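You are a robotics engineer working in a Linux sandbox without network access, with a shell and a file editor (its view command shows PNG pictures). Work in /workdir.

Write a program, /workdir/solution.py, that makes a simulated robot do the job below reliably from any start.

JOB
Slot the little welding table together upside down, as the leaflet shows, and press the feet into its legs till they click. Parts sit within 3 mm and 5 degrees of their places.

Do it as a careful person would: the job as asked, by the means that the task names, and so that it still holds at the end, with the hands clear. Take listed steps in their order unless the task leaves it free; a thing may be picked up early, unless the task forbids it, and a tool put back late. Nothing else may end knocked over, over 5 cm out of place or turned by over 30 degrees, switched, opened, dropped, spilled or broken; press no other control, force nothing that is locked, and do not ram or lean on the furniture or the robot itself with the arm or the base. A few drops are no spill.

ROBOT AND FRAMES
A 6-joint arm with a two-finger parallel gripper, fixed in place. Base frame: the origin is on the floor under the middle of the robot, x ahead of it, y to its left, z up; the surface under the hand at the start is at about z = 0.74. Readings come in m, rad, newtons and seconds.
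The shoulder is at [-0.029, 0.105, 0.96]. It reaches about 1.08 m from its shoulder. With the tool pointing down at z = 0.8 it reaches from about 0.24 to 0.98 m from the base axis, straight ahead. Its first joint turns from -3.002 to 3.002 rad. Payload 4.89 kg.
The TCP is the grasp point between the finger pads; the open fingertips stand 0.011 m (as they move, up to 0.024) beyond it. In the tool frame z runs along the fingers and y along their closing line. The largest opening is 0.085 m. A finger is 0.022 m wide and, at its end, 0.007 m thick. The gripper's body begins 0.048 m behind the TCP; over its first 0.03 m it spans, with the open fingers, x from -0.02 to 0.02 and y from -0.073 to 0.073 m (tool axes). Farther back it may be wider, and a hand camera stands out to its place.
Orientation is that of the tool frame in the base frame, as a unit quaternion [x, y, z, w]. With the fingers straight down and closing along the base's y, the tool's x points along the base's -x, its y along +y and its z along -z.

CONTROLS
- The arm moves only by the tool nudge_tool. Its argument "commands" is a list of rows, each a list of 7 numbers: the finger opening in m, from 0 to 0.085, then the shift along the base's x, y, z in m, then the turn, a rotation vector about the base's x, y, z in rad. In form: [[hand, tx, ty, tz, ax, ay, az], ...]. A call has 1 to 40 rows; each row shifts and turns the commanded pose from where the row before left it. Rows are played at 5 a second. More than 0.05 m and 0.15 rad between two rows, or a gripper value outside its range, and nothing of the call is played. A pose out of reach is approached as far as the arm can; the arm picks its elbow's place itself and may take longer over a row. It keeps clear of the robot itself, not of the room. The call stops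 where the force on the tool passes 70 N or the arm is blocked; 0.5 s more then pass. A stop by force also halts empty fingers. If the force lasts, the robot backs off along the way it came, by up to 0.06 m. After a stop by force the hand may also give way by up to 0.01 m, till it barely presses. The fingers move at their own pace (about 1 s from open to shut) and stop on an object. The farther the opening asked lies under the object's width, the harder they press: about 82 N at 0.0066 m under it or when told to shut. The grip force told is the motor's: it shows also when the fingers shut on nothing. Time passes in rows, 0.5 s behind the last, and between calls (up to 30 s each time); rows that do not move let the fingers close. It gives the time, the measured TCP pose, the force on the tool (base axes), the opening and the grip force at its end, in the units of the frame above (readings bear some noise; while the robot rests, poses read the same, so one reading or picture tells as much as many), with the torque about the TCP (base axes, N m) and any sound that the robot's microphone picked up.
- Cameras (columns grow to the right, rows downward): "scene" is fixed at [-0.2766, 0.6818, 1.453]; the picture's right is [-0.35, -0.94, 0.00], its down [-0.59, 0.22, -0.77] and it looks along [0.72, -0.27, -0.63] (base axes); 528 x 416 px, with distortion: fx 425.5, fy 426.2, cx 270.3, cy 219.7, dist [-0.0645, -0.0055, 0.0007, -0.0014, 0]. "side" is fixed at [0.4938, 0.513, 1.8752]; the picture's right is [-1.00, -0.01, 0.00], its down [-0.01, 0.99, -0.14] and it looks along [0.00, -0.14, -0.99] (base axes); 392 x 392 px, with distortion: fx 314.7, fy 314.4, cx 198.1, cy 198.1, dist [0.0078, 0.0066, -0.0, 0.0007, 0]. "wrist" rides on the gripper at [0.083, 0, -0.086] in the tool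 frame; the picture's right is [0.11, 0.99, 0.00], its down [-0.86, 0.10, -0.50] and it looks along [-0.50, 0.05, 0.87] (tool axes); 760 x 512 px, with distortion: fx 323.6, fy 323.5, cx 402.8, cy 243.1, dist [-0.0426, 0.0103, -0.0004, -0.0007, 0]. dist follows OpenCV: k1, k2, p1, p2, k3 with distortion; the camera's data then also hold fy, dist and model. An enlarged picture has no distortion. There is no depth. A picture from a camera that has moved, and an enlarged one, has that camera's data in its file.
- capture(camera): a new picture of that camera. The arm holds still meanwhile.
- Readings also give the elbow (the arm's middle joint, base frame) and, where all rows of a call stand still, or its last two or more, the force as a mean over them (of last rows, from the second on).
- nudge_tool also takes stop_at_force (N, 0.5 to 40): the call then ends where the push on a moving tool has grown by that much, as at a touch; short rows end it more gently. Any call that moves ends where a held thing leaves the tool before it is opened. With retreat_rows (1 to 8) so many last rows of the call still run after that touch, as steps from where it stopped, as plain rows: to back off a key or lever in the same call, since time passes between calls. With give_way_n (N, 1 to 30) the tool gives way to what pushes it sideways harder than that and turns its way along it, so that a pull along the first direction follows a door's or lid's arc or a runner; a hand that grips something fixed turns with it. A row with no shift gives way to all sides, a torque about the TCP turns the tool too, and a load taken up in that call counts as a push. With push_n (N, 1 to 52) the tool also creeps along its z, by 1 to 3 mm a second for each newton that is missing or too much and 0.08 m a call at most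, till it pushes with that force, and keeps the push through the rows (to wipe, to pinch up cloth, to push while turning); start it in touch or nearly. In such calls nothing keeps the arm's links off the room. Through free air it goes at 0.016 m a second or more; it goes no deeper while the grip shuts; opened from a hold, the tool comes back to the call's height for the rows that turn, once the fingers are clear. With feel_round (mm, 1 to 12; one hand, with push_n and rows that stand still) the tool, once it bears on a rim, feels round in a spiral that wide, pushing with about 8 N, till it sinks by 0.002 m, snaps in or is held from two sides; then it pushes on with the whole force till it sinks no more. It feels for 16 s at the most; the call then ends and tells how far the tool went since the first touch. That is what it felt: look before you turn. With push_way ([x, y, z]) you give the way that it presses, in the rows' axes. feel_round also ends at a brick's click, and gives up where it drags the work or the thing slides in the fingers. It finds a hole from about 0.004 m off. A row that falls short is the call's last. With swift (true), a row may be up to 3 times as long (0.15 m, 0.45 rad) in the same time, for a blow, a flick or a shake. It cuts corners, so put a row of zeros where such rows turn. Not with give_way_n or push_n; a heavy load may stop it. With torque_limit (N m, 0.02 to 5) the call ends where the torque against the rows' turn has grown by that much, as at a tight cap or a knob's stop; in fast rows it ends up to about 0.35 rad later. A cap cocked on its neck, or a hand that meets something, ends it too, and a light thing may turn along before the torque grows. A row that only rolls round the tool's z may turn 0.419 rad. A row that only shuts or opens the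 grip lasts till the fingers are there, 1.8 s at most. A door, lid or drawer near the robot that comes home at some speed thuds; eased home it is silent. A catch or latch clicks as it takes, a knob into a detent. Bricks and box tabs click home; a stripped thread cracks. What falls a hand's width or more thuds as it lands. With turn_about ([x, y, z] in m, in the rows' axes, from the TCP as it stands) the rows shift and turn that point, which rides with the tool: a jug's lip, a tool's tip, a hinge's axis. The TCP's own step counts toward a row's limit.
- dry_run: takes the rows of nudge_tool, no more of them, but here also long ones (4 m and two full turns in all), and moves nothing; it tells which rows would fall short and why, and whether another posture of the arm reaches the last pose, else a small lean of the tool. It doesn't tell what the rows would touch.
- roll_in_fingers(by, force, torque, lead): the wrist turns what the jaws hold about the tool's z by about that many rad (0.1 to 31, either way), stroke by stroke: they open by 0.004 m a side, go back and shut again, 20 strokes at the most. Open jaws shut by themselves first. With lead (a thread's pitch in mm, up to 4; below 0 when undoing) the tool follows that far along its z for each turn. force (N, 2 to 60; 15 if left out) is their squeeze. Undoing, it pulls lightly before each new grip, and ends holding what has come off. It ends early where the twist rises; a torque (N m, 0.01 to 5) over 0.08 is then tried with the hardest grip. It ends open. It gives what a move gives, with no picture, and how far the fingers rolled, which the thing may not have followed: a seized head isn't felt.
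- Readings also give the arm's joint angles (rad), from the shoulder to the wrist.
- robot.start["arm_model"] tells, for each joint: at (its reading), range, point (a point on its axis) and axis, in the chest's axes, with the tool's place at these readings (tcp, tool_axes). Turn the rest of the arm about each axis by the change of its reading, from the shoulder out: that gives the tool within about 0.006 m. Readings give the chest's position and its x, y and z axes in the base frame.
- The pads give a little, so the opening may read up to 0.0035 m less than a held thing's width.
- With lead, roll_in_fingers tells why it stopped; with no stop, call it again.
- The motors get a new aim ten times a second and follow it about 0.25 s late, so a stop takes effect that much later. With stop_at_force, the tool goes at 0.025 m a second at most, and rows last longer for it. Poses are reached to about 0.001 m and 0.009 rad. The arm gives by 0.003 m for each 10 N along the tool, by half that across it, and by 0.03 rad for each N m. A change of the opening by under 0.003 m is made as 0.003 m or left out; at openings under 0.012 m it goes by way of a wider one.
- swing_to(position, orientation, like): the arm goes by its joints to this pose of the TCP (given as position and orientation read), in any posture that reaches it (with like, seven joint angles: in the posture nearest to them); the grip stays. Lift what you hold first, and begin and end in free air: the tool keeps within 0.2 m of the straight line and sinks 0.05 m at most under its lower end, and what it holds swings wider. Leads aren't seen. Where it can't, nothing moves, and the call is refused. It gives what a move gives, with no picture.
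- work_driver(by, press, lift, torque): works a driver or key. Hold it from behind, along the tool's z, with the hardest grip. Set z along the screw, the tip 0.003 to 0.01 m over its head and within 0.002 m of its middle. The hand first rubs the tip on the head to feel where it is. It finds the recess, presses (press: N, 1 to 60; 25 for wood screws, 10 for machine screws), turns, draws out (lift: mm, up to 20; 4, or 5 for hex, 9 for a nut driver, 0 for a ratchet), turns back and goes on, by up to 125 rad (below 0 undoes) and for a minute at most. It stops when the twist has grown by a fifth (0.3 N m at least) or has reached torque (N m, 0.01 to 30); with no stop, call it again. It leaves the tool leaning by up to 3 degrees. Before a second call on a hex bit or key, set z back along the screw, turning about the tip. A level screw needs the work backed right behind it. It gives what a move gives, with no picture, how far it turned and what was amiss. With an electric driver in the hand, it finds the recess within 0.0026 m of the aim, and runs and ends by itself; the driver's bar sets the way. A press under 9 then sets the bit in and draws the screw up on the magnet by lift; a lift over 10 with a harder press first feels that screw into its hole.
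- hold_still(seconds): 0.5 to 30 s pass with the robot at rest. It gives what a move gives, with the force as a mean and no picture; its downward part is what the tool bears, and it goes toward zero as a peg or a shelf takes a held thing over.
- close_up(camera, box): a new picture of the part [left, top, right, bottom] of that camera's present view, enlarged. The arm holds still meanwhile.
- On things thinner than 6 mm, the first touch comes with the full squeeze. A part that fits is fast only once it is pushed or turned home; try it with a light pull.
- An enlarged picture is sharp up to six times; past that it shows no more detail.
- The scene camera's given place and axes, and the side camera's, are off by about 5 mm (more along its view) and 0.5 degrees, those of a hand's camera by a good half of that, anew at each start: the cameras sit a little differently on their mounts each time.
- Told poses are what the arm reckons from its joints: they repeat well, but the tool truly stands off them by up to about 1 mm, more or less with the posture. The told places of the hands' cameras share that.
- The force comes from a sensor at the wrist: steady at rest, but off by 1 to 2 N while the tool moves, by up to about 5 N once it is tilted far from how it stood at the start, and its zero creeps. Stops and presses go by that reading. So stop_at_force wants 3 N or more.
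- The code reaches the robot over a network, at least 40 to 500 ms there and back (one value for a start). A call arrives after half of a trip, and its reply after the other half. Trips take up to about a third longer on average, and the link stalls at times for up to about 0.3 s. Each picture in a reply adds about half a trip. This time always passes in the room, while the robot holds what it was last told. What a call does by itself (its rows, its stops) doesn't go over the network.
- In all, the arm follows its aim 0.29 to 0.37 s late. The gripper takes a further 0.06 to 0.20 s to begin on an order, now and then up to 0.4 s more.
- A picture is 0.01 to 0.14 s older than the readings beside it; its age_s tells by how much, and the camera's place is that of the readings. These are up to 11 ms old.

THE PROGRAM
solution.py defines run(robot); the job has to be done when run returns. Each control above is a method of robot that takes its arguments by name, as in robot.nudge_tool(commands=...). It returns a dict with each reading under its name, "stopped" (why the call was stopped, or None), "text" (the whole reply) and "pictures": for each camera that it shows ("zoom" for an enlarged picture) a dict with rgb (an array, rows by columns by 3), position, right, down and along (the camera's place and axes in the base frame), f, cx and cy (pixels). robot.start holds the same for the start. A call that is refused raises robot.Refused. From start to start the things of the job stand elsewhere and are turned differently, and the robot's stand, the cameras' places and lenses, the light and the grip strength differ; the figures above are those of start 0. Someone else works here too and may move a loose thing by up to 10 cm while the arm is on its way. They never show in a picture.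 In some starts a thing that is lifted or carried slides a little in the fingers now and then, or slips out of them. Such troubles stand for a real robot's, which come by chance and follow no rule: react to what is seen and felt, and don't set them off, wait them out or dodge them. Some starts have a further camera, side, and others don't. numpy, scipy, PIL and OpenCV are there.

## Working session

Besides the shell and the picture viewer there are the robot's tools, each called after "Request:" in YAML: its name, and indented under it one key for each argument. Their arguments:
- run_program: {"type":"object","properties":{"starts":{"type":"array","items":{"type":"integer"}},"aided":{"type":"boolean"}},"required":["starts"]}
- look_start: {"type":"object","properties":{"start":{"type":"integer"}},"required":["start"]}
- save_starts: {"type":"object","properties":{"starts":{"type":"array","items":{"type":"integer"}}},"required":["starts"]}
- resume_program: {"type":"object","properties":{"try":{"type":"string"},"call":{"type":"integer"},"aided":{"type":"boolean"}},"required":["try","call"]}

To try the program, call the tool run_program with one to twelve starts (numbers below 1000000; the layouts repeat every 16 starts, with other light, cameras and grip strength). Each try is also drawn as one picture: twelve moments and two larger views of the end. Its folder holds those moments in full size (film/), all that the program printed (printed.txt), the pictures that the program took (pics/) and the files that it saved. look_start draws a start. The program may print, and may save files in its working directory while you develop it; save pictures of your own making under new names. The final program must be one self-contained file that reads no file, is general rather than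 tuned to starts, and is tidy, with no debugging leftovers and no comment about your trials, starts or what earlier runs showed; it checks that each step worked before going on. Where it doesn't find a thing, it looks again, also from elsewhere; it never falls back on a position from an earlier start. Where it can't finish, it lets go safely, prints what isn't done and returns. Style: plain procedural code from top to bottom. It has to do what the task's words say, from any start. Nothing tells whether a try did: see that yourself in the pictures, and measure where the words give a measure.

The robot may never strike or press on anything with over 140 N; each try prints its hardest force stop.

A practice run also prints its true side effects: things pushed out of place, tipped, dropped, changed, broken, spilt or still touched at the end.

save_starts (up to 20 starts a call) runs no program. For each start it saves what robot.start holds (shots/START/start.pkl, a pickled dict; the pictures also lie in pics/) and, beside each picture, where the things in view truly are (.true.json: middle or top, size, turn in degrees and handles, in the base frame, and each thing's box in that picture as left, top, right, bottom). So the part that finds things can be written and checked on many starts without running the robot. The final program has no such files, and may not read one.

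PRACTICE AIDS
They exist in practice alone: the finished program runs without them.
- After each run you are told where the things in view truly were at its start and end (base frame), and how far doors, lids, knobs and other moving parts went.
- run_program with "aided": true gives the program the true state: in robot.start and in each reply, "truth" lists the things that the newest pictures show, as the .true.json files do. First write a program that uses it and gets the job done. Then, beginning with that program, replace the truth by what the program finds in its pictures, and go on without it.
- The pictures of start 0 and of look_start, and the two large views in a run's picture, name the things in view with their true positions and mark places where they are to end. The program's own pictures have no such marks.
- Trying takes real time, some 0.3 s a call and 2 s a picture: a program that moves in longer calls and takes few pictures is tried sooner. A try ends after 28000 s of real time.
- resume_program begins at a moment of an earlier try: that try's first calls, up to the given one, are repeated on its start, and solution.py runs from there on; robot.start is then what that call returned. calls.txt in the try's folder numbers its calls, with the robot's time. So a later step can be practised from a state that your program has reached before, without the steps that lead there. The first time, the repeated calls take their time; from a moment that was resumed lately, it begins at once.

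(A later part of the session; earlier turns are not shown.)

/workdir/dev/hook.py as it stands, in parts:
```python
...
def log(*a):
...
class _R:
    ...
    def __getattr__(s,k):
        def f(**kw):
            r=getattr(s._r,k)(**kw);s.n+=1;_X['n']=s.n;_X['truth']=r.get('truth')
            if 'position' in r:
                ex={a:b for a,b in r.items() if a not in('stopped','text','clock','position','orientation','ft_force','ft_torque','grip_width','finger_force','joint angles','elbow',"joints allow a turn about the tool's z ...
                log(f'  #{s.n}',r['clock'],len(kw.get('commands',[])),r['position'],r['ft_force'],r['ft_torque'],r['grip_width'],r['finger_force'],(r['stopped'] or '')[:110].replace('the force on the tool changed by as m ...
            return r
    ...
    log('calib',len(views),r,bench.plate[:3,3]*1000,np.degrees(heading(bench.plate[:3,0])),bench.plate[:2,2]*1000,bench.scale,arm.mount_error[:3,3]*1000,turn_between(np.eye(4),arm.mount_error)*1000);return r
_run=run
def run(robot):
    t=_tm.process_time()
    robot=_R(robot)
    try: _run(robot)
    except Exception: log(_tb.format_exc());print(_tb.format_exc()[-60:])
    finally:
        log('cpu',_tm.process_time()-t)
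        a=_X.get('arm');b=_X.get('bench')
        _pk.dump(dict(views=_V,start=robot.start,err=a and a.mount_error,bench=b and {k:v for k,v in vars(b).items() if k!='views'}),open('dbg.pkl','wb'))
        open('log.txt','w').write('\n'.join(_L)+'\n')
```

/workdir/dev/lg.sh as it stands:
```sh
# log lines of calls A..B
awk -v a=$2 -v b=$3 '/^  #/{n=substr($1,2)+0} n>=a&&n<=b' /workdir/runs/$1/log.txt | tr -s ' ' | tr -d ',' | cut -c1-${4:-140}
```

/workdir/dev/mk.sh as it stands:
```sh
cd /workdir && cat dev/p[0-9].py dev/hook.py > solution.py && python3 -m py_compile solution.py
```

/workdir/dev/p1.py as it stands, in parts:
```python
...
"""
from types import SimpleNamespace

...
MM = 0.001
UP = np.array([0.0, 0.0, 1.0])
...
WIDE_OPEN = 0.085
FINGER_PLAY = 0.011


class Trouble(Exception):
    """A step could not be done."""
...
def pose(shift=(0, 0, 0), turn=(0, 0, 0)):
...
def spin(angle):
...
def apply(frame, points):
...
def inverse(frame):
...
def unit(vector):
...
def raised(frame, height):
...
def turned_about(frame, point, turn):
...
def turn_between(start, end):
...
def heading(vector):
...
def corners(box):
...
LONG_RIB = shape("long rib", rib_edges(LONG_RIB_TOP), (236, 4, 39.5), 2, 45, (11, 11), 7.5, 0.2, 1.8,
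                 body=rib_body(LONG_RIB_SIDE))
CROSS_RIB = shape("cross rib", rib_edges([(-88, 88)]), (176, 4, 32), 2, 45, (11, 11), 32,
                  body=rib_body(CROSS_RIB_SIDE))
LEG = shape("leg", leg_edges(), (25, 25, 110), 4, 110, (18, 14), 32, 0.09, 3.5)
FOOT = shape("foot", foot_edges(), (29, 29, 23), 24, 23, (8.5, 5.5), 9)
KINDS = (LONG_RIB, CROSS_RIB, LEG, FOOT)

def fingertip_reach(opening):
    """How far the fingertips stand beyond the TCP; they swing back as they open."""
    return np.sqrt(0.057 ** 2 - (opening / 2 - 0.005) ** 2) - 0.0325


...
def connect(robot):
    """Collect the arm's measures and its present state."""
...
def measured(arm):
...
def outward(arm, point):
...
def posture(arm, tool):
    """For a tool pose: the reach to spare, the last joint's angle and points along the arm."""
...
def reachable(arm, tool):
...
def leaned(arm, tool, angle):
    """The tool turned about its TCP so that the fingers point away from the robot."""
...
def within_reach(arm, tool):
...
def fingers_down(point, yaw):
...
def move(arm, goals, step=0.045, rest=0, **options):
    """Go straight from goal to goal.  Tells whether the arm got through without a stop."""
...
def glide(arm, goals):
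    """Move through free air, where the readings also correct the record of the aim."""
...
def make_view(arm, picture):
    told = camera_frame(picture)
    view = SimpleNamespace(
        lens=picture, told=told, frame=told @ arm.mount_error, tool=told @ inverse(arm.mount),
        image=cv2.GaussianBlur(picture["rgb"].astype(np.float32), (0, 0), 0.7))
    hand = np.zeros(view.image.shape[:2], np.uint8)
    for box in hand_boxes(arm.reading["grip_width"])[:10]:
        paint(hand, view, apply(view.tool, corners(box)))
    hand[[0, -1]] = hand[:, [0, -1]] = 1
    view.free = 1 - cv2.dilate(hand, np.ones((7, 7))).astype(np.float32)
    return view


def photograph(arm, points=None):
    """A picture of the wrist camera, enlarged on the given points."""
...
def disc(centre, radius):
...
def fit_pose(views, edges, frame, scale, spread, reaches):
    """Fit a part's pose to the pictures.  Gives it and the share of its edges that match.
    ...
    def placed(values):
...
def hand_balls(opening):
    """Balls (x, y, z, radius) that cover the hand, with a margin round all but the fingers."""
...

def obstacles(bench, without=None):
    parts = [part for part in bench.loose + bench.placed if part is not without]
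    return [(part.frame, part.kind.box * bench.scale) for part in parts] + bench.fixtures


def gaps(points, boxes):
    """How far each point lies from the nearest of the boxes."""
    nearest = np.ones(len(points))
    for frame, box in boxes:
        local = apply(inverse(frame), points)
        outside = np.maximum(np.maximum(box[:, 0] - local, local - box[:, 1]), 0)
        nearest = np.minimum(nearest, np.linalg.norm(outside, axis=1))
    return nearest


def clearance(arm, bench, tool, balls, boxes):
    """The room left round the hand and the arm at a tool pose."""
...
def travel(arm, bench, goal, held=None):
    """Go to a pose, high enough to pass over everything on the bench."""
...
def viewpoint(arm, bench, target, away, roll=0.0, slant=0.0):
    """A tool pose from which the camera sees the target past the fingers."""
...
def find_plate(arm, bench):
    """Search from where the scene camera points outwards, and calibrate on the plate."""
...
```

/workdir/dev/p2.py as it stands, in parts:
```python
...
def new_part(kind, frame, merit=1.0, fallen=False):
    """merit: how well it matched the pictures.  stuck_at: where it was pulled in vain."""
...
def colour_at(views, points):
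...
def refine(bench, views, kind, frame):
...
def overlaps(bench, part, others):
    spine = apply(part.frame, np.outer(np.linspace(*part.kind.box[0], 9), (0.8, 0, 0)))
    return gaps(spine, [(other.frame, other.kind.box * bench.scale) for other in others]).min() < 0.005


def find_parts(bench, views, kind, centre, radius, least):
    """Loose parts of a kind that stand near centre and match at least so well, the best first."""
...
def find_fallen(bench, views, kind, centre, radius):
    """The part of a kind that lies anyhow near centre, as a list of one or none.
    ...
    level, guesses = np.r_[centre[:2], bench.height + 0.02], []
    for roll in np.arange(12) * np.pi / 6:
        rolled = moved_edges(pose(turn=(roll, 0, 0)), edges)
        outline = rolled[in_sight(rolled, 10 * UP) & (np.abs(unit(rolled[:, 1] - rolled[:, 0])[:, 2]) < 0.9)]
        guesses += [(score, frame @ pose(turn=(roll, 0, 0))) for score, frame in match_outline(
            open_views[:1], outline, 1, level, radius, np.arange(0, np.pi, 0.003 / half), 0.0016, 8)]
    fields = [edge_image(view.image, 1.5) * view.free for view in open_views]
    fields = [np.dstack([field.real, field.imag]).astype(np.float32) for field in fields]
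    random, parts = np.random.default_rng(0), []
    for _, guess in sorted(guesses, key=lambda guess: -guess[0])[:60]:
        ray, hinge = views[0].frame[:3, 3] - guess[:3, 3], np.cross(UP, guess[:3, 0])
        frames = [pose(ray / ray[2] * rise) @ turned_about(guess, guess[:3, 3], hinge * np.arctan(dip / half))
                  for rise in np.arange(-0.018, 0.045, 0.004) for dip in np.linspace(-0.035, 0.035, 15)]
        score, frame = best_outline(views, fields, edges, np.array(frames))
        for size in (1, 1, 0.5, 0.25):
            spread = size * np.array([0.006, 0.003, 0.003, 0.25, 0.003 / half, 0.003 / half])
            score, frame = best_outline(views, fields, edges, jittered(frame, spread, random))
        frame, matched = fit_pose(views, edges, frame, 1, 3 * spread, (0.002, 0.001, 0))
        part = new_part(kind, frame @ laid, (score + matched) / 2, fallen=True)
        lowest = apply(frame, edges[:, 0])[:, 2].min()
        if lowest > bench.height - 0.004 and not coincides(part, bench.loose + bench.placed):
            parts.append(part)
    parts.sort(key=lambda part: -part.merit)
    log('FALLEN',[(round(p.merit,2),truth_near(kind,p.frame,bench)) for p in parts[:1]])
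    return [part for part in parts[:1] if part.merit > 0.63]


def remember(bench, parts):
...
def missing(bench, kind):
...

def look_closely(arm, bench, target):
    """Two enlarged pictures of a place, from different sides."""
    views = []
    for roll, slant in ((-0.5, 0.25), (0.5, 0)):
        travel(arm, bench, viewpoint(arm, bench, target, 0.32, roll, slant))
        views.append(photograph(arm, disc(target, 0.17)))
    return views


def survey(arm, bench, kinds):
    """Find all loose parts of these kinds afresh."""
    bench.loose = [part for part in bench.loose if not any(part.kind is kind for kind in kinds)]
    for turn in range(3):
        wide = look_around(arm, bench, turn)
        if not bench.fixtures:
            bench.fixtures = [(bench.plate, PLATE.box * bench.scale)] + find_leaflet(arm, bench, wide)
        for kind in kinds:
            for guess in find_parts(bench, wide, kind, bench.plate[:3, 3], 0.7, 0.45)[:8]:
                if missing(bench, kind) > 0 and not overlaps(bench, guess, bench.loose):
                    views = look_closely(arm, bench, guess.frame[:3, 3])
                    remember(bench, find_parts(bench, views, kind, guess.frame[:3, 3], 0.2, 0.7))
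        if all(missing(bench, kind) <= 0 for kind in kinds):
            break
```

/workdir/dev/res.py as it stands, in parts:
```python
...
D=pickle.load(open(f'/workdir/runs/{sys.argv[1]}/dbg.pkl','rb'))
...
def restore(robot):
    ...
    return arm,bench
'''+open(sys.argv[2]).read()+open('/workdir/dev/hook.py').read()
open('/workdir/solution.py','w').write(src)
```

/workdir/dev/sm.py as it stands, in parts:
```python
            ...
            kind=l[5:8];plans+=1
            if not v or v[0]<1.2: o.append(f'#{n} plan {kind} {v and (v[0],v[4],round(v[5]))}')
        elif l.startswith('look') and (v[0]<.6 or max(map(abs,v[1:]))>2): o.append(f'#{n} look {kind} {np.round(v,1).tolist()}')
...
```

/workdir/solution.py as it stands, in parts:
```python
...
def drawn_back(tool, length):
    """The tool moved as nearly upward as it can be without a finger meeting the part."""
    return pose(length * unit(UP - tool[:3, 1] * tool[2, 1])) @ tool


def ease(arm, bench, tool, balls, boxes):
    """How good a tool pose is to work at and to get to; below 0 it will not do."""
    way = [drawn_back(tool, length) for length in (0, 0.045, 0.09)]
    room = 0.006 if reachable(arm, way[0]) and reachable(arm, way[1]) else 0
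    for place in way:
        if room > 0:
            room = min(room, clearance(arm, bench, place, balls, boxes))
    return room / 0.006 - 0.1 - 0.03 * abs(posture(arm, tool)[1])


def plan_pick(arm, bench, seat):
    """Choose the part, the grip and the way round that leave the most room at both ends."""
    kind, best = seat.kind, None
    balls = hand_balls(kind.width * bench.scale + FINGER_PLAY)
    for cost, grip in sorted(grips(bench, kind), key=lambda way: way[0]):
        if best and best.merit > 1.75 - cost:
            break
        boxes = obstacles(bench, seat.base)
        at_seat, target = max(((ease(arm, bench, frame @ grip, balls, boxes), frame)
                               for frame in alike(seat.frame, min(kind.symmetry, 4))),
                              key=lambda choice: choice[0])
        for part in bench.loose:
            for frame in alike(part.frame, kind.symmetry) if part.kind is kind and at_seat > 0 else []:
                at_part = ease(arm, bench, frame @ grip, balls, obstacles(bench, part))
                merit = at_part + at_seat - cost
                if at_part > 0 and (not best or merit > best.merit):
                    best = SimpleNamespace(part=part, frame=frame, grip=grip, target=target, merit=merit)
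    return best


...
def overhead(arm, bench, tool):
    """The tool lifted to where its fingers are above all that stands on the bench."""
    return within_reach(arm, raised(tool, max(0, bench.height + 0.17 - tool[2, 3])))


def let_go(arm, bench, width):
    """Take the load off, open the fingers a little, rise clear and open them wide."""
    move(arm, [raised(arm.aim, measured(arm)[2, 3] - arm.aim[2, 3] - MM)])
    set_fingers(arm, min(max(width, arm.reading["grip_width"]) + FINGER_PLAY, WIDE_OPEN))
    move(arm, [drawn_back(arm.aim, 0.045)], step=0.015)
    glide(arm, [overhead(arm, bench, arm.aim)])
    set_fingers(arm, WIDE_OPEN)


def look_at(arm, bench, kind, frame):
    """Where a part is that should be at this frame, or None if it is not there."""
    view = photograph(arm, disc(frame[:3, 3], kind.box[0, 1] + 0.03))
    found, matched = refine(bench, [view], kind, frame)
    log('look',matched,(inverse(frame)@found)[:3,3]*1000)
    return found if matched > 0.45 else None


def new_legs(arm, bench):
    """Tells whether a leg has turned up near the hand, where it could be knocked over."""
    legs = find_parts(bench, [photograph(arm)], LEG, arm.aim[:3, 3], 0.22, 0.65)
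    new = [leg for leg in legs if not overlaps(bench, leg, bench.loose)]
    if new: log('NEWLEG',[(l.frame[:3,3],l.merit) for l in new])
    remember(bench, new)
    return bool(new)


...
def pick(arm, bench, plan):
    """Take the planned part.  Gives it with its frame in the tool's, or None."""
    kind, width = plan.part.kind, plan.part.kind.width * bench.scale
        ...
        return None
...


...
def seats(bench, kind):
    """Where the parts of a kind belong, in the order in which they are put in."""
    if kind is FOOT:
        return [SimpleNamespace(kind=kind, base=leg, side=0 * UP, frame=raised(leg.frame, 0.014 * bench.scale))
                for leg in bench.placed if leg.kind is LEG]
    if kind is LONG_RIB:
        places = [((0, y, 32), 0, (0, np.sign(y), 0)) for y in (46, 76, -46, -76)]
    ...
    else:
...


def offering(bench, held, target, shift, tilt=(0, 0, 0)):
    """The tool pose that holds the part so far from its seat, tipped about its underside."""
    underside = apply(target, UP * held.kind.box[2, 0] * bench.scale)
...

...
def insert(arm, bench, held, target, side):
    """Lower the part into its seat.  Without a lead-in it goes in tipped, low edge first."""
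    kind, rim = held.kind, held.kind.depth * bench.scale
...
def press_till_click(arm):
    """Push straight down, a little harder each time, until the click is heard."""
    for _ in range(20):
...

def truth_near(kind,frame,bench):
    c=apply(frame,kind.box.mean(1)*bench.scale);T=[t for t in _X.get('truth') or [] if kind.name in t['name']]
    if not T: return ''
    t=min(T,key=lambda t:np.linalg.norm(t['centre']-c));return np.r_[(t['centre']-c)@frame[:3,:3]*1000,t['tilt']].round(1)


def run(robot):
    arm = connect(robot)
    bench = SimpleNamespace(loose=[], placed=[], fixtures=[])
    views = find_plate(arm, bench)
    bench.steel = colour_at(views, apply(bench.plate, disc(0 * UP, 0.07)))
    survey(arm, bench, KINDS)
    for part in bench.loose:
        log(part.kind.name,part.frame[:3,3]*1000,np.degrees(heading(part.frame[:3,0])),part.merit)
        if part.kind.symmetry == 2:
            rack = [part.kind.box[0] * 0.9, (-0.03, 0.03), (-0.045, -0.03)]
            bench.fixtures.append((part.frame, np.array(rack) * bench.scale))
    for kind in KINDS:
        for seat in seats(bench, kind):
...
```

```bash
cd /workdir && python3 - <<'E'
s=open('dev/p2.py').read()
s=s.replace('''        lowest = apply(frame, edges[:, 0])[:, 2].min()
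        if lowest > bench.height - 0.004 and not coincides(part, bench.loose + bench.placed):
            parts.append(part)
''','''        lowest = apply(frame, edges[:, 0])[:, 2].min()
        spine = apply(frame, np.outer(np.linspace(-half, half, 9), (0.8, 0, 0)))
        if lowest > bench.height - 0.004 and np.median(gaps(spine, boxes_of(bench, known))) > 0.002:
            parts.append(part)
''')
s=s.replace("    random, parts = np.random.default_rng(0), []\n","    random, parts, known = np.random.default_rng(0), [], bench.loose + bench.placed\n")
s=s.replace("gaps(spine, [(other.frame, other.kind.box * bench.scale) for other in others])","gaps(spine, boxes_of(bench, others))")
a=s.index('def look_closely');b=s.index('def survey')
s=s[:a]+'''def look_closely(arm, bench, target, sides):
    """Enlarged pictures of a place, from sides that are given by roll and slant."""
    views = []
    for roll, slant in sides:
        travel(arm, bench, viewpoint(arm, bench, target, 0.33, roll, slant))
        views.append(photograph(arm, disc(target, 0.18)))
    return views


'''+s[b:]
s=s.replace("look_closely(arm, bench, guess.frame[:3, 3])","look_closely(arm, bench, guess.frame[:3, 3], ((-0.5, 0.25), (0.5, 0)))")
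s+='''

def search_at(arm, bench, kind, place):
    target = np.r_[place[:2], bench.height + 0.02]
    views = look_closely(arm, bench, target, ((0, 0), (-1.5, 0.3), (1.5, -0.3)))
    remember(bench, find_parts(bench, views, kind, target, 0.2, 0.7))
    if missing(bench, kind) > 0:
        bench.loose += find_fallen(bench, views, kind, target, 0.2)
    return missing(bench, kind) <= 0


def search(arm, bench, kind, place):
    """Find a part that was moved or has fallen: first where it was last, then farther off."""
    bench.loose = [part for part in bench.loose if not (part.fallen and part.kind is kind)]
    log('SEARCH',kind.name)
    if missing(bench, kind) > 0 and search_at(arm, bench, kind, place):
        return
    log('WIDER')
    survey(arm, bench, [kind])
    for spot in [place, *disc(place, 0.2)[::3]]:
        if missing(bench, kind) > 0:
            search_at(arm, bench, kind, spot)
'''
open('dev/p2.py','w').write(s)
s=open('dev/p1.py').read()
s=s.replace('''def obstacles(bench, without=None):
    parts = [part for part in bench.loose + bench.placed if part is not without]
    return [(part.frame, part.kind.box * bench.scale) for part in parts] + bench.fixtures
''','''def boxes_of(bench, parts):
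    return [(part.frame, part.kind.box * bench.scale) for part in parts]


def obstacles(bench, without=None):
    parts = [part for part in bench.loose + bench.placed if part is not without]
    return boxes_of(bench, parts) + bench.fixtures
''')
s=s.replace('''    nearest = np.ones(len(points))
    for frame, box in boxes:
        local = apply(inverse(frame), points)
        outside = np.maximum(np.maximum(box[:, 0] - local, local - box[:, 1]), 0)
        nearest = np.minimum(nearest, np.linalg.norm(outside, axis=1))
    return nearest
''','''    nearest, columns = np.ones(len(points)), np.vstack([points.T, np.ones(len(points))])
    for frame, box in boxes:
        local = inverse(frame)[:3] @ columns
        outside = local - np.clip(local, box[:, :1], box[:, 1:])
        nearest = np.minimum(nearest, (outside * outside).sum(0))
    return np.sqrt(nearest)
''')
open('dev/p1.py','w').write(s)
E
cat > dev/p3.py <<'E'


# ---------------------------------------------------------------- picking

def face_grip(bench, kind, shift=0.0, lean=0.0, deeper=0.0):
    """The tool in a part's frame, as it holds the part by its sides."""
    spot, beyond = kind.grip * bench.scale
    depth = beyond + deeper - fingertip_reach(kind.width * bench.scale)
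    return fingers_down((shift, 0, -spot), 0) @ pose(turn=(0, lean, 0)) @ pose(UP * depth)


def grips(bench, kind):
    """The ways to hold a part, the handiest first: as it is taken, and as it is put in."""
    shifts = (0, 0.02, -0.02, 0.04, -0.04, 0.055, -0.055, 0.072, -0.072) if is_rib(kind) else (0,)
    ways = []
    for shift, lean, deeper in product(shifts, np.arange(-10, 11) * 0.1, (0, 0.003 - kind.grip[1])):
        tool = face_grip(bench, kind, shift * bench.scale, lean, deeper)
        ways.append(SimpleNamespace(cost=abs(lean) + 8 * abs(shift) + 0.5 * (deeper != 0), edgewise=False,
                                    taking=tool, fitting=tool, width=kind.width * bench.scale))
    height = RIB_HEIGHT * bench.scale
    for yaw, shift in product((0, np.pi), (0, 0.004, -0.004)) if is_rib(kind) else ():
        tool = pose((shift, 0, -height / 2), (-np.pi / 2, 0, 0)) @ fingers_down(UP * fingertip_reach(height), yaw)
        ways.append(SimpleNamespace(cost=0.6 + 8 * abs(shift), edgewise=True,
                                    taking=tool, fitting=face_grip(bench, kind), width=height))
    return sorted(ways, key=lambda way: way.cost)


def alike(frame, symmetry):
    return [frame @ spin(2 * np.pi * k / symmetry) for k in range(symmetry)]


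def ways_round(bench, part):
    """All frames in which a part looks the same; a leg has two like ends."""
    frames = alike(part.frame, part.kind.symmetry)
    if part.kind is LEG:
        frames += [frame @ pose(UP * LEG.box[2, 0] * bench.scale, (np.pi, 0, 0)) for frame in frames]
    return frames


def slope(tool):
    return np.arccos(np.clip(-tool[2, 2], -1, 1))


def drawn_back(tool, length):
    """The tool moved as nearly upward as it can be without a finger meeting the part."""
    return pose(length * unit(UP - tool[:3, 1] * tool[2, 1])) @ tool


def ease(arm, bench, tool, balls, boxes):
    """How good a tool pose is to work at and to get to; below 0 it will not do."""
    way = [drawn_back(tool, length) for length in (0, 0.045, 0.09)]
    if slope(tool) > 1.15 or not (reachable(arm, way[0]) and reachable(arm, way[1])):
        return -1
    room = 0.006
    for place in way:
        room = min(room, clearance(arm, bench, place, balls, boxes))
        if room < 0.0005:
            return -1
    return room / 0.006 + 0.1 - 0.03 * abs(posture(arm, tool)[1])


def plan_pick(arm, bench, seat, parts):
    """Choose the part, the grip and the way round that leave the most room at both ends."""
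    ways, best = grips(bench, seat.kind), None
    balls = {width: hand_balls(width + FINGER_PLAY) for width in {way.width for way in ways}}
    for way in ways if parts else ():
        if best and best.merit > 2.15 - way.cost:
            break
        targets = alike(seat.frame, min(seat.kind.symmetry, 4))
        at_seat = [ease(arm, bench, target @ way.fitting, balls[ways[0].width], obstacles(bench, seat.base))
                   for target in targets]
        for part in parts if max(at_seat) > 0 else ():
            for frame in ways_round(bench, part):
                tool = frame @ way.taking
                if part.stuck_at and not good_lever(bench, part, tool):
                    continue
                at_part = ease(arm, bench, tool, balls[way.width], obstacles(bench, part))
                merit = at_part + max(at_seat) - way.cost - max(0, slope(tool) - slope(way.fitting))
                if at_part > 0 and (not best or merit > best.merit):
                    best = SimpleNamespace(part=part, frame=frame, way=way, merit=merit,
                                           target=targets[np.argmax(at_seat)])
    return best


def along_part(part, tool):
    """Where along a part the pads take it, as a share of its half length."""
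    return apply(inverse(part.frame) @ tool, 0.013 * UP)[0] / part.kind.box[0, 1]


def good_lever(bench, part, tool):
    """Tells whether a grip takes a stuck rib near an end that has not been tried."""
    place = along_part(part, tool)
    return abs(place) * part.kind.box[0, 1] > 0.06 and all(abs(place - tried) > 0.1 for tried in part.stuck_at[-1:])


def set_fingers(arm, opening):
    arm.opening = opening
    move(arm, [], rest=3)


def squeeze(arm, width):
    set_fingers(arm, max(0, width - 0.009))
    return holds(arm, width)


def holds(arm, width):
    return abs(arm.reading["grip_width"] - 0.97 * width) < 0.0015 + 0.06 * width


def overhead(arm, bench, tool):
    """The tool lifted to where its fingers are above all that stands on the bench."""
    return within_reach(arm, raised(tool, max(0, bench.height + 0.17 - tool[2, 3])))


def let_go(arm, bench, width):
    """Take the load off, open the fingers a little, rise clear and open them wide."""
    move(arm, [raised(arm.aim, measured(arm)[2, 3] - arm.aim[2, 3] - MM)])
    set_fingers(arm, min(max(width, arm.reading["grip_width"]) + FINGER_PLAY, WIDE_OPEN))
    move(arm, [drawn_back(arm.aim, 0.045)], step=0.015)
    glide(arm, [overhead(arm, bench, arm.aim)])
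    set_fingers(arm, WIDE_OPEN)


def look_at(arm, bench, kind, frame):
    """Where a part is that should be at this frame, or None if it is not there."""
    view = photograph(arm, apply(frame, corners(kind.box * bench.scale + (-0.025, 0.025))))
    found, matched = refine(bench, [view], kind, frame)
    log('look',matched,(inverse(frame)@found)[:3,3]*1000)
    return found if matched > 0.45 else None


def new_legs(arm, bench):
    """Tells whether a leg has turned up near the hand, where it could be knocked over."""
    legs = find_parts(bench, [photograph(arm)], LEG, arm.aim[:3, 3], 0.22, 0.65)
    new = [leg for leg in legs if not overlaps(bench, leg, bench.loose)]
    if new: log('NEWLEG',[(l.frame[:3,3],l.merit) for l in new])
    remember(bench, new)
    return bool(new)


def take_hold(arm, tool, way):
    """Bring the open fingers to a part and shut them.  Tells whether they have it."""
    if way.edgewise:
        move(arm, [drawn_back(tool, -0.007)], step=0.002, stop_at_force=4)
        lowest = arm.aim[2, 3] - tool[2, 3]
        log('EDGE',lowest*1000)
        there = lowest < 0.001 and move(arm, [drawn_back(tool, max(lowest + 0.0015, -0.003))], rest=2)
    else:
        there = move(arm, [tool], step=0.004, rest=2, stop_at_force=6)
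    return there and squeeze(arm, way.width)


def lever_out(arm, bench, part):
    """Raise the held end of a rib that is wedged in its rack, until it comes free."""
    start, end = arm.aim, np.sign(along_part(part, arm.aim))
    pivot = apply(part.frame, np.array([-0.7 * end * part.kind.box[0, 1], 0, -RIB_HEIGHT]) * bench.scale)
    for angle in np.arange(0.04, 0.3, 0.04):
        move(arm, [turned_about(start, pivot, -end * angle * part.frame[:3, 1])], rest=2)
        if np.linalg.norm(arm.reading["ft_force"]) > 55:
            return False
    return True


def tip_onto_pad(arm, bench, held):
    """Change the grip on a rib from its edges to its faces.

    With the fingers pointing a little upward and the rib standing on the lower
    pad, it leans toward the palm and lies down on that pad as the grip loosens.
    """
    ahead = outward(arm, bench.plate[:3, 3])
    place = np.r_[(arm.shoulder + 0.62 * ahead)[:2], bench.height + 0.42]
    upright = fingers_down(place, heading(ahead) + np.sign(held.frame[1, 2]) * np.pi / 2)
    travel(arm, bench, upright, held)
    glide(arm, [leaned(arm, upright, np.pi / 2 + 0.3)])
    if holds(arm, held.width):
        set_fingers(arm, held.width + 0.005)
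        held.width = held.kind.width * bench.scale
        squeeze(arm, held.width)
        deeper = (RIB_HEIGHT - held.kind.grip.sum()) * bench.scale + 0.004
        held.frame = inverse(face_grip(bench, held.kind, deeper=deeper))
    log('TIPPED',arm.reading['grip_width'])
    glide(arm, [upright])


def pick(arm, bench, plan):
    """Take the planned part.  Gives it with its frame in the tool's, or None."""
    part, way = plan.part, plan.way
    travel(arm, bench, overhead(arm, bench, drawn_back(plan.frame @ way.taking, 0.045)))
    frame = look_at(arm, bench, part.kind, plan.frame)
    if new_legs(arm, bench) and frame is not None:
        return None
    bench.loose = [other for other in bench.loose if other is not part]
    if frame is None:
        return None
    set_fingers(arm, way.width + FINGER_PLAY)
    glide(arm, [drawn_back(frame @ way.taking, 0.045)])
    if take_hold(arm, frame @ way.taking, way):
        held = SimpleNamespace(kind=part.kind, frame=inverse(way.taking), width=way.width, grip=way.fitting,
                               source=arm.aim, askew=part.fallen or bool(part.stuck_at))
        held.frame[[0, 2], 3] = (inverse(measured(arm)) @ frame)[[0, 2], 3]
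        if ((not part.stuck_at or lever_out(arm, bench, part))
                and move(arm, [drawn_back(arm.aim, 0.045)], step=0.005, stop_at_force=30)
                or not holds(arm, way.width)):
            if way.edgewise and holds(arm, way.width):
                tip_onto_pad(arm, bench, held)
            return held
        log('STUCK',arm.reading['ft_force'])
        if is_rib(part.kind) and np.linalg.norm(arm.reading["ft_force"]) > 10:
            part.stuck_at.append(along_part(part, held.source))
            bench.loose.append(part)
        move(arm, [held.source], step=0.005)
    let_go(arm, bench, way.width)
    return None


# ---------------------------------------------------------------- fitting

def seats(bench, kind):
    """Where the parts of a kind belong, in the order in which they are put in.

    side: the way a tipped part is slid to find the seat.
    ledge: the way from the seat to a level place on which a rib can stand.
    """
    if kind is FOOT:
        return [SimpleNamespace(kind=kind, base=leg, side=0 * UP, frame=raised(leg.frame, 0.014 * bench.scale))
                for leg in bench.placed if leg.kind is LEG]
    if kind is LONG_RIB:
        places = [((0, y, 32), 0, (0, np.sign(y), 0), (0, 8 * np.sign(y), 0)) for y in (46, 76, -46, -76)]
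    elif kind is CROSS_RIB:
        places = [((x, 0, 32), np.pi / 2, (0, 0, 0), (9 * np.sign(x) * np.sign(91 - abs(x)), 15, 0))
                  for x in (76, 106, -76, -106)]
    else:
        places = [((91 * x, 61 * y, 110), 0, (-x, -y, 0), (0, 0, 0)) for x in (1, -1) for y in (1, -1)]
    axes, size = bench.plate[:3, :3], MM * bench.scale
    return [SimpleNamespace(kind=kind, base=None, side=axes @ side, ledge=axes @ ledge * size,
                            frame=bench.plate @ pose(np.array(top) * size, UP * yaw))
            for top, yaw, side, ledge in places]


def offering(bench, held, target, shift, tilt=(0, 0, 0)):
    """The tool pose that holds the part so far from its seat, tipped about its underside."""
    underside = apply(target, UP * held.kind.box[2, 0] * bench.scale)
    return pose(shift) @ turned_about(target, underside, tilt) @ inverse(held.frame)


def height_over_seat(arm, bench, held, target):
    underside = UP * held.kind.box[2, 0] * bench.scale
    return (apply(measured(arm) @ held.frame, underside) - apply(target, underside))[2]


def look_in_hand(arm, bench, held):
    """Measure how the part sits between the fingers.  How deep a rib sits does not show."""
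    kind, frame = held.kind, measured(arm) @ held.frame
    view = photograph(arm, apply(frame, corners(kind.box * bench.scale + (-0.015, 0.015))))
    if is_rib(kind):
        slides, spread = [0], np.array([0.001, 0.0006, 0, 0, 0, 0.004])
    else:
        slides, spread = np.arange(-0.003, kind.grip.sum(), 0.003), np.array([4, 0.6, 3, 4, 20, 4]) * MM
    best, frame = 0.35, view.tool @ held.frame
    for slide in slides:
        guess = raised(view.tool @ held.frame, -slide)
        found, matched = fit_pose([view], kind.edges, guess, bench.scale, spread, (0.004, 0.002, 0.001, 0.0005, 0))
        merit = matched + (0.4 if is_rib(kind) else 0.15 * (abs(slide) < MM))
        if merit > best:
            best, frame = merit, found
    d=inverse(view.tool@held.frame)@frame;log('inhand',best,d[:3,3]*1000,turn_between(np.eye(4),d)*1000,'T',truth_near(kind,frame,bench))
    held.frame = inverse(view.tool) @ frame


def grip_afresh(arm, bench, held, target, ledge):
    """Stand a rib beside its seat, let it settle between loose fingers and take it as planned."""
    beside = ledge + UP * held.kind.depth * bench.scale
    move(arm, [pose(ledge) @ arm.aim], rest=2, stop_at_force=8)
    move(arm, [offering(bench, held, target, beside - 0.008 * UP)], step=0.002, stop_at_force=5)
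    log('REGRIP',(height_over_seat(arm, bench, held, target)-beside[2])*1000)
    resting = pose(beside) @ target
    set_fingers(arm, 0.012)
    move(arm, [resting @ held.grip], step=0.004, rest=2, stop_at_force=8)
    squeeze(arm, held.width)
    held.frame = inverse(held.grip)
    held.frame[[0, 2], 3] = (inverse(measured(arm)) @ resting)[[0, 2], 3]
    move(arm, [raised(arm.aim, 0.008), offering(bench, held, target, beside * UP + 0.008 * UP)], step=0.008)


def insert(arm, bench, held, target, side):
    """Lower the part into its seat.  Without a lead-in it goes in tipped, low edge first."""
    kind, rim = held.kind, held.kind.depth * bench.scale
    tilt = np.cross(UP, side) * kind.tilt

    def at(across, height, tipped=1.0):
        return offering(bench, held, target, side * across + UP * height, tilt * tipped)

    if not move(arm, [at(-0.002, rim + 0.007)], rest=2, stop_at_force=8):
        return False
    if kind.tilt:
        move(arm, [at(-0.002, rim - 0.004)], step=0.001, stop_at_force=4)
        touch = height_over_seat(arm, bench, held, target)
        log('touch',(touch-rim)*1000)
        low = max(touch - 0.003, rim - 0.005)
        sweep = [at(-0.002, low + 0.001), at(kind.sweep, low), at(kind.sweep / 2, low - 0.002)]
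        righting = [at(0, low - 0.003, tipped) for tipped in (0.8, 0.6, 0.4, 0.2, 0)]
        if not (touch < rim + 0.003 and holds(arm, held.width)
                and move(arm, sweep, step=0.001) and move(arm, righting)):
            return False
    move(arm, [at(0, -0.012, 0)], step=0.002, stop_at_force=20)
    log('pushed',0,0,height_over_seat(arm, bench, held, target)*1000)
    return holds(arm, held.width) and height_over_seat(arm, bench, held, target) < 0.0025


def clicked(arm):
    return "snap" in arm.heard or "click" in arm.heard


def press_till_click(arm):
    """Push straight down, a little harder each time, until the click is heard."""
    start = measured(arm)[2, 3]
    while not clicked(arm) and arm.reading["ft_force"][2] < 58 and measured(arm)[2, 3] > start - 0.004:
        if not move(arm, [raised(arm.aim, -0.002)], rest=1):
            break
    log('click' if clicked(arm) else 'NOCLICK',arm.reading["ft_force"])


def press_with_fingertips(arm, bench, seat):
    """Press on a foot's top with the shut fingers."""
    top = seat.frame[:3, 3]
    tool = within_reach(arm, fingers_down(top + 0.06 * UP, heading(-outward(arm, top))))
    tool = pose(top - apply(tool, UP * fingertip_reach(0))) @ tool
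    travel(arm, bench, raised(tool, 0.035))
    set_fingers(arm, 0)
    move(arm, [raised(tool, -0.008)], step=0.002, stop_at_force=15)
    press_till_click(arm)
    move(arm, [raised(tool, 0.035)], step=0.015)
    set_fingers(arm, WIDE_OPEN)


def carry_and_insert(arm, bench, held, seat, target):
    """Tells whether the held part got all the way into its seat."""
    hover = UP * (held.kind.depth * bench.scale + 0.008)
    if holds(arm, held.width):
        travel(arm, bench, offering(bench, held, target, hover + 0.03 * UP), held)
    for attempt in range(4):
        if not holds(arm, held.width):
            break
        if not move(arm, [offering(bench, held, target, hover)], rest=2, stop_at_force=6):
            held.askew = True
            move(arm, [raised(arm.aim, 0.012)], step=0.008)
        if is_rib(held.kind) and (held.askew or attempt) and holds(arm, held.width):
            grip_afresh(arm, bench, held, target, seat.ledge)
        if not holds(arm, held.width):
            break
        look_in_hand(arm, bench, held)
        if insert(arm, bench, held, target, seat.side):
            return True
        if holds(arm, held.width):
            move(arm, [raised(arm.aim, hover[2] + 0.01 - height_over_seat(arm, bench, held, target))], step=0.008)
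    return False


def put_back(arm, bench, held):
    """Set the held part down where it was taken."""
    travel(arm, bench, drawn_back(held.source, 0.06), held)
    move(arm, [drawn_back(held.source, -0.004)], step=0.004, stop_at_force=6)


def in_seat(bench, part, seat):
    ends = np.outer(part.kind.box[0], (is_rib(part.kind), 0, 0))
    return any(np.abs(apply(frame, ends) - apply(seat.frame, ends)).max() < 0.0025 and frame[2, 2] > 0.997
               for frame in ways_round(bench, part))


def fit_part(arm, bench, seat):
    """Get a part into this seat, and go after it if it has been moved or slips away."""
    kind, arm.heard = seat.kind, ""
    for _ in range(8):
        parts = [part for part in bench.loose if part.kind is kind]
        plan = (plan_pick(arm, bench, seat, [part for part in parts if part.fallen])
                or plan_pick(arm, bench, seat, [part for part in parts if not part.fallen]))
        log('PLAN',kind.name,plan and np.r_[plan.merit,plan.frame[:3,3]*1000,plan.way.taking[0,2],plan.way.taking[0,3]*1000])
        last_seen = (plan.frame if plan else seat.frame)[:3, 3]
        held = plan and pick(arm, bench, plan)
        if held:
            home = carry_and_insert(arm, bench, held, seat, plan.target)
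            if home and kind is FOOT:
                press_till_click(arm)
            if not home and holds(arm, held.width):
                log('PUTBACK')
                put_back(arm, bench, held)
            last_seen = arm.aim[:3, 3]
            if not home: log('LOST',kind.name,last_seen[2]-bench.height)
            let_go(arm, bench, held.width)
            frame = look_at(arm, bench, kind, seat.frame) if home else None
            if frame is not None:
                bench.loose.append(new_part(kind, frame))
                new_legs(arm, bench)
        if not plan or missing(bench, kind) > 0:
            search(arm, bench, kind, last_seen)
        rest = [part for part in bench.loose if not (part.kind is kind and in_seat(bench, part, seat))]
        if len(rest) < len(bench.loose):
            bench.loose = rest
            bench.placed.append(new_part(kind, seat.frame))
            return
    raise Trouble(f"a {kind.name} could not be put into its place")


def note_racks(bench):
    """The racks lie under the ribs: a base, and a comb near each end."""
    for rib in [part for part in bench.loose if is_rib(part.kind)]:
        half = rib.kind.box[0, 1]
        for left, right, top in ((-0.84, 0.84, -0.036), (-0.77, -0.55, -0.023), (0.55, 0.77, -0.023)):
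            box = np.array([(left * half, right * half), (-0.022, 0.022), (-rib.kind.top, top)])
            bench.fixtures.append((rib.frame, box * bench.scale))


def run(robot):
    arm = connect(robot)
    bench = SimpleNamespace(loose=[], placed=[], fixtures=[])
    views = find_plate(arm, bench)
    bench.steel = colour_at(views, apply(bench.plate, disc(0 * UP, 0.07)))
    survey(arm, bench, KINDS)
    note_racks(bench)
    for kind in KINDS:
        for seat in seats(bench, kind):
            fit_part(arm, bench, seat)
            if kind is FOOT and not clicked(arm):
                press_with_fingertips(arm, bench, seat)
    travel(arm, bench, viewpoint(arm, bench, bench.plate[:3, 3], 0.4))
    log('DONE');photograph(arm);final_check(bench)
E
python3 - <<'E'
s=open('/workdir/dev/p1.py').read()
s=s.replace("from types import","from itertools import product\nfrom types import")
s=s.replace("FINGER_PLAY = 0.011\n","FINGER_PLAY = 0.011\nRIB_HEIGHT = 0.032\n")
s=s.replace('''def fingertip_reach''','''def is_rib(kind):
    return kind is LONG_RIB or kind is CROSS_RIB


def fingertip_reach''',1)
open('/workdir/dev/p1.py','w').write(s)
s=open('/workdir/dev/hook.py').read()
s=s.replace("_run=run\n",'''def truth_near(kind,frame,bench):
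    c=apply(frame,kind.box.mean(1)*bench.scale);T=[t for t in _X.get('truth') or [] if kind.name in t['name']]
    if not T: return ''
    t=min(T,key=lambda t:np.linalg.norm(t['centre']-c));return np.r_[(t['centre']-c)@frame[:3,:3]*1000,t['tilt']].round(1)
def final_check(bench):
    if _X.get('truth'):
        E=np.array([truth_near(p.kind,p.frame,bench) for p in bench.placed]);E[:,3]=np.minimum(E[:,3],180-E[:,3]);log('FINAL',np.abs(E).max(0))
import copy as _cp
_fp=fit_part;_S={}
def _snap(bench): _S[_X.get('n')]=_pk.dumps({k:v for k,v in vars(bench).items()})
_pp=plan_pick
def plan_pick(arm,bench,seat,parts):
    _snap(bench);return _pp(arm,bench,seat,parts)
_se=search
def search(arm,bench,kind,place):
    _snap(bench);return _se(arm,bench,kind,place)
_run=run
''').replace("dict(views=_V,","dict(snaps=_S,views=_V,")
open('/workdir/dev/hook.py','w').write(s)
s=open('/workdir/dev/res.py').read()
s=s.replace("blob=","if len(sys.argv)>3: D['bench']=pickle.loads(D['snaps'][int(sys.argv[3])])\nblob=",1)
open('/workdir/dev/res.py','w').write(s)
s=open('/workdir/dev/sm.py').read()
s=s.replace("v[0]<1.2","v[0]<1.4")
open('/workdir/dev/sm.py','w').write(s)
E
sh dev/mk.sh; cat > dev/x3.py <<'E'
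def run(robot):
    arm,bench=restore(robot)
    fx=bench.fixtures[2:];bench.fixtures=bench.fixtures[:2];L=bench.loose
    bench.loose=[new_part(LONG_RIB if b[0,1]>.09*bench.scale else CROSS_RIB,f) for f,b in fx];note_racks(bench)
    bench.loose=[new_part(p.kind,p.frame) for p in L]
    p=arm.aim[:3,3].copy();let_go(arm,bench,.004);search(arm,bench,LONG_RIB,p)
    fit_part(arm,bench,seats(bench,LONG_RIB)[len(bench.placed)]);photograph(arm);final_check(bench)
E
python3 dev/res.py 011_start12 dev/x3.py; sed -n 117,120p runs/011_start12/calls.txt | cut -c1-200
```

```text
117 295.6 s nudge_tool
118 297.6 s nudge_tool
119 298.9 s nudge_tool
120 300.8 s nudge_tool
```

Request:
resume_program:
  try: "011_start12"
  call: 118
  aided: true

```text
start 12: the program ran to its end; ended at 422 s after 48 calls; force stops 0; side effects: none; picture: runs/014_start12/film.png
truly, at the start (base frame, m): long rib middle [0.192, 0.631, 0.763], turned -45.0 degrees; cross rib middle [0.605, 0.304, 0.767], turned -45.0 degrees; table leg middle [0.209, 0.856, 0.791], turned -41.0 degrees; long rib middle [0.219, 0.658, 0.763], turned -45.0 degrees; cross rib middle [0.631, 0.277, 0.767], turned -45.0 degrees; table leg middle [0.366, 0.842, 0.791], turned -64.0 degrees; long rib middle [0.246, 0.685, 0.763], turned -45.0 degrees; cross rib middle [0.658, 0.251, 0.767], turned -45.0 degrees; table leg middle [0.357, 0.715, 0.791], turned -2.0 degrees; long rib middle [0.272, 0.712, 0.763], turned -45.0 degrees; cross rib middle [0.685, 0.224, 0.767], turned -45.0 degrees; table leg middle [0.427, 0.674, 0.791], turned 9.0 degrees; rubber foot middle [0.413, 0.312, 0.75], turned -163.0 degrees; rubber foot middle [0.719, 0.421, 0.75], turned -169.0 degrees; rubber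 foot middle [0.642, 0.406, 0.75], turned 151.0 degrees; rubber foot middle [0.543, 0.289, 0.75], turned -156.0 degrees
truly, at the end (base frame, m): long rib middle [0.485, 0.496, 0.758], turned 128.0 degrees; cross rib middle [0.605, 0.304, 0.767], turned -45.0 degrees; table leg middle [0.209, 0.856, 0.791], turned -41.0 degrees; long rib middle [0.463, 0.479, 0.758], turned 128.0 degrees; cross rib middle [0.631, 0.277, 0.767], turned -45.0 degrees; table leg middle [0.366, 0.842, 0.791], turned -64.0 degrees; long rib middle [0.555, 0.549, 0.758], turned 128.0 degrees; cross rib middle [0.658, 0.251, 0.767], turned -45.0 degrees; table leg middle [0.357, 0.715, 0.791], turned -2.0 degrees; long rib middle [0.577, 0.567, 0.758], turned 128.0 degrees; cross rib middle [0.685, 0.224, 0.767], turned -45.0 degrees; table leg middle [0.427, 0.674, 0.791], turned 9.0 degrees; rubber foot middle [0.413, 0.312, 0.75], turned -163.0 degrees; rubber foot middle [0.719, 0.421, 0.75], turned -169.0 degrees; rubber foot middle [0.642, 0.406, 0.75], turned 151.0 degrees; rubber foot middle [0.543, 0.289, 0.75], turned -156.0 degrees
```

```bash
cd /workdir && sh dev/lg.sh 014_start12 10 60 110 | grep -v picture; ls runs/014_start12/film
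```

```text
 #11 323.9 31 [0.3377 0.741 0.9964] [-0.1 0.1 0.1] [-0.01 -0.04 0.0] 0.0846 0.1 
FALLEN [(np.float64(0.94) array([-0.9 -0.3 -0.6 90. ]))]
PLAN long rib [ 1.43 247.82 686.98 761.84 0. 0. ]
 #13 341.4 26 [0.2587 0.6982 0.9089] [0.2 0.6 1.0] [-0.09 0.03 0.02] 0.0846 0.1 
look 0.9167 [ 0.33 -0.11 0.29]
 #16 344.5 3 [0.2587 0.6982 0.9089] [0.2 0.4 1.0] [-0.05 0.02 0.02] 0.041 0.0 
 #17 346.3 4 [0.2588 0.6977 0.8293] [-0.2 -0.1 0.8] [0.0 -0.03 0.02] 0.041 0.1 
 #18 352.5 26 [0.2586 0.6979 0.7777] [-0.2 0.5 0.6] [-0.08 -0.04 0.02] 0.041 0.0 
EDGE -6.9999
 #19 354.1 3 [0.2588 0.6979 0.7815] [-0.4 0.2 0.4] [-0.04 -0.06 0.01] 0.041 0.0 
 #20 356.2 3 [0.2588 0.6978 0.7815] [-0.8 0.3 0.7] [-0.16 -0.15 -0.01] 0.0304 54.7 
 #21 359.0 9 [0.2583 0.6979 0.8266] [-0.1 0.2 -2.7] [-0.04 -0.01 0.0] 0.0304 54.5 
 #22 366.0 30 [0.4689 0.4653 1.1573] [-0.1 0.8 -2.2] [-0.11 -0.01 0.0] 0.0304 54.4 
 #23 370.2 16 [0.4688 0.4656 1.1573] [2.2 0.3 -3.0] [0.03 -0.11 0.23] 0.0304 54.1 
 #24 371.9 3 [0.4688 0.4656 1.157] [2.0 0.2 -2.8] [0.03 -0.1 0.2] 0.0359 0.9 
 #25 374.3 3 [0.4688 0.4655 1.1571] [1.8 0.2 -0.8] [0.07 -0.14 0.19] 0.0035 59.2 
TIPPED 0.0035
 #26 378.5 16 [0.4688 0.4655 1.1566] [-0.1 0.3 0.2] [-0.06 -0.02 0.01] 0.0035 59.3 
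 #27 383.2 14 [0.5755 0.5669 0.8105] [0.0 0.2 0.8] [-0.02 0.01 0.02] 0.0035 59.0 
 #28 385.8 3 [0.5757 0.5668 0.7814] [-0.4 0.1 0.6] [0.0 -0.05 0.01] 0.0035 58.8 
 #29 387.5 3 [0.5817 0.5718 0.7812] [-0.3 0.2 0.3] [-0.04 -0.06 0.02] 0.0035 59.3 
 #30 390.2 9 [0.5822 0.5717 0.7708] [-0.3 0.5 0.9] [-0.07 -0.04 -0.01] 0.0035 58.5 stopped in row 9: F ro 
REGRIP -3.3071
 #31 392.9 3 [0.5822 0.5717 0.7709] [-0.2 0.2 3.1] [-0.08 0.0 0.0] 0.0121 0.0 
 #32 395.3 7 [0.5819 0.5714 0.7858] [-0.1 0.3 0.1] [-0.03 -0.02 0.01] 0.0121 0.0 
 #33 397.5 3 [0.5819 0.5714 0.7858] [0.3 0.5 0.0] [-0.04 -0.02 0.0] 0.0035 59.4 
 #34 399.1 3 [0.5756 0.5667 0.7918] [0.2 0.2 -2.2] [-0.03 0.02 -0.01] 0.0035 58.8 
inhand 1.2 [ 0.76 -0.17 0. ] [-0. 0. 0.23] T [-1.1 -0.3 0.4 1. ]
 #36 401.3 4 [0.5815 0.5694 0.7912] [-0.3 0.0 -1.5] [0.01 -0.08 0.01] 0.0035 59.2 
 #37 404.2 12 [0.5814 0.5691 0.7848] [-0.3 0.0 -1.1] [0.04 -0.09 0.02] 0.0035 59.3 stopped in row 11: F r 
touch -0.2582
 #38 407.0 9 [0.5822 0.5708 0.7807] [-5.9 -3.8 2.9] [-0.06 0.13 0.05] 0.0035 59.3 
 #39 409.0 5 [0.5768 0.5661 0.779] [-1.3 3.5 -1.8] [0.0 0.08 0.03] 0.0035 59.6 
 #40 411.3 7 [0.5772 0.5663 0.7786] [-0.6 0.8 0.9] [-0.01 0.0 -0.03] 0.0035 59.4 stopped in row 7: F ro 
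pushed 0 0 -0.1339
 #41 412.5 1 [0.5772 0.5663 0.7786] [-0.3 -0.3 3.1] [0.03 0.04 -0.02] 0.0035 59.2 
 #42 414.7 3 [0.5771 0.5662 0.7785] [0.0 0.2 0.5] [-0.04 -0.01 0.01] 0.0148 0.1 
 #43 416.3 3 [0.5767 0.5662 0.8221] [0.1 0.4 -0.2] [-0.07 0.0 -0.01] 0.0148 0.1 
 #44 418.0 4 [0.5773 0.566 0.9085] [0.0 0.2 0.2] [-0.03 0.0 0.0] 0.0148 0.1 
 #45 420.6 3 [0.5773 0.566 0.9084] [-0.1 0.3 0.4] [-0.05 -0.01 -0.01] 0.085 0.0 
look 1.0 [-0.12 0.13 -0.03]
FINAL [1.4 0.8 0.3 0. ]
cpu 11.5954
00_0s.png
01_22s.png
02_41s.png
03_83s.png
04_110s.png
05_142s.png
06_179s.png
07_209s.png
08_250s.png
09_298s.png
10_366s.png
11_422s.png
```

View /workdir/runs/014_start12/film.png

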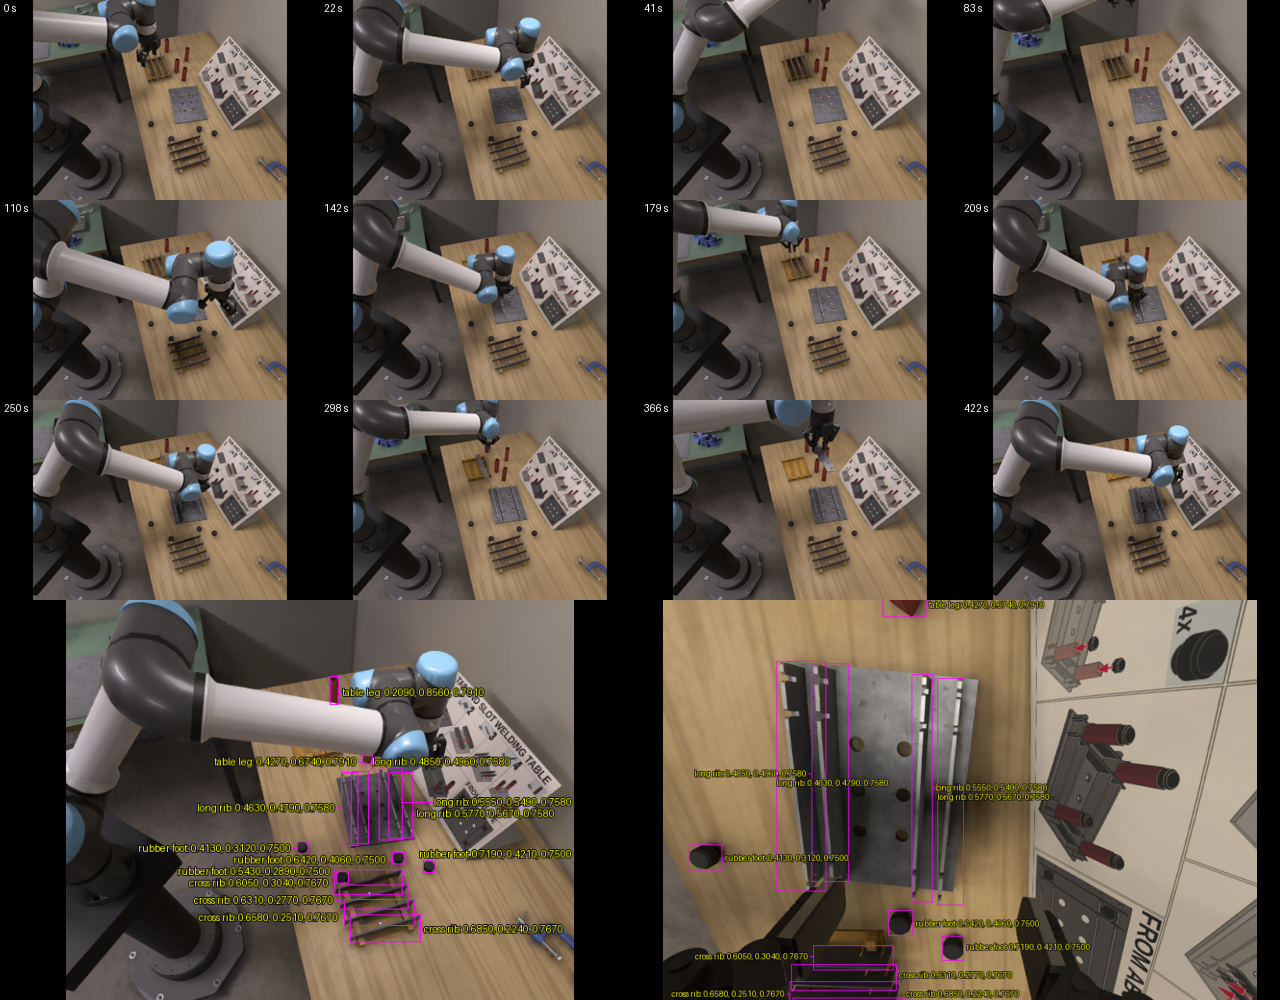

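```bash
cd /workdir
sh dev/mk.sh
```

```text
(no output)
```

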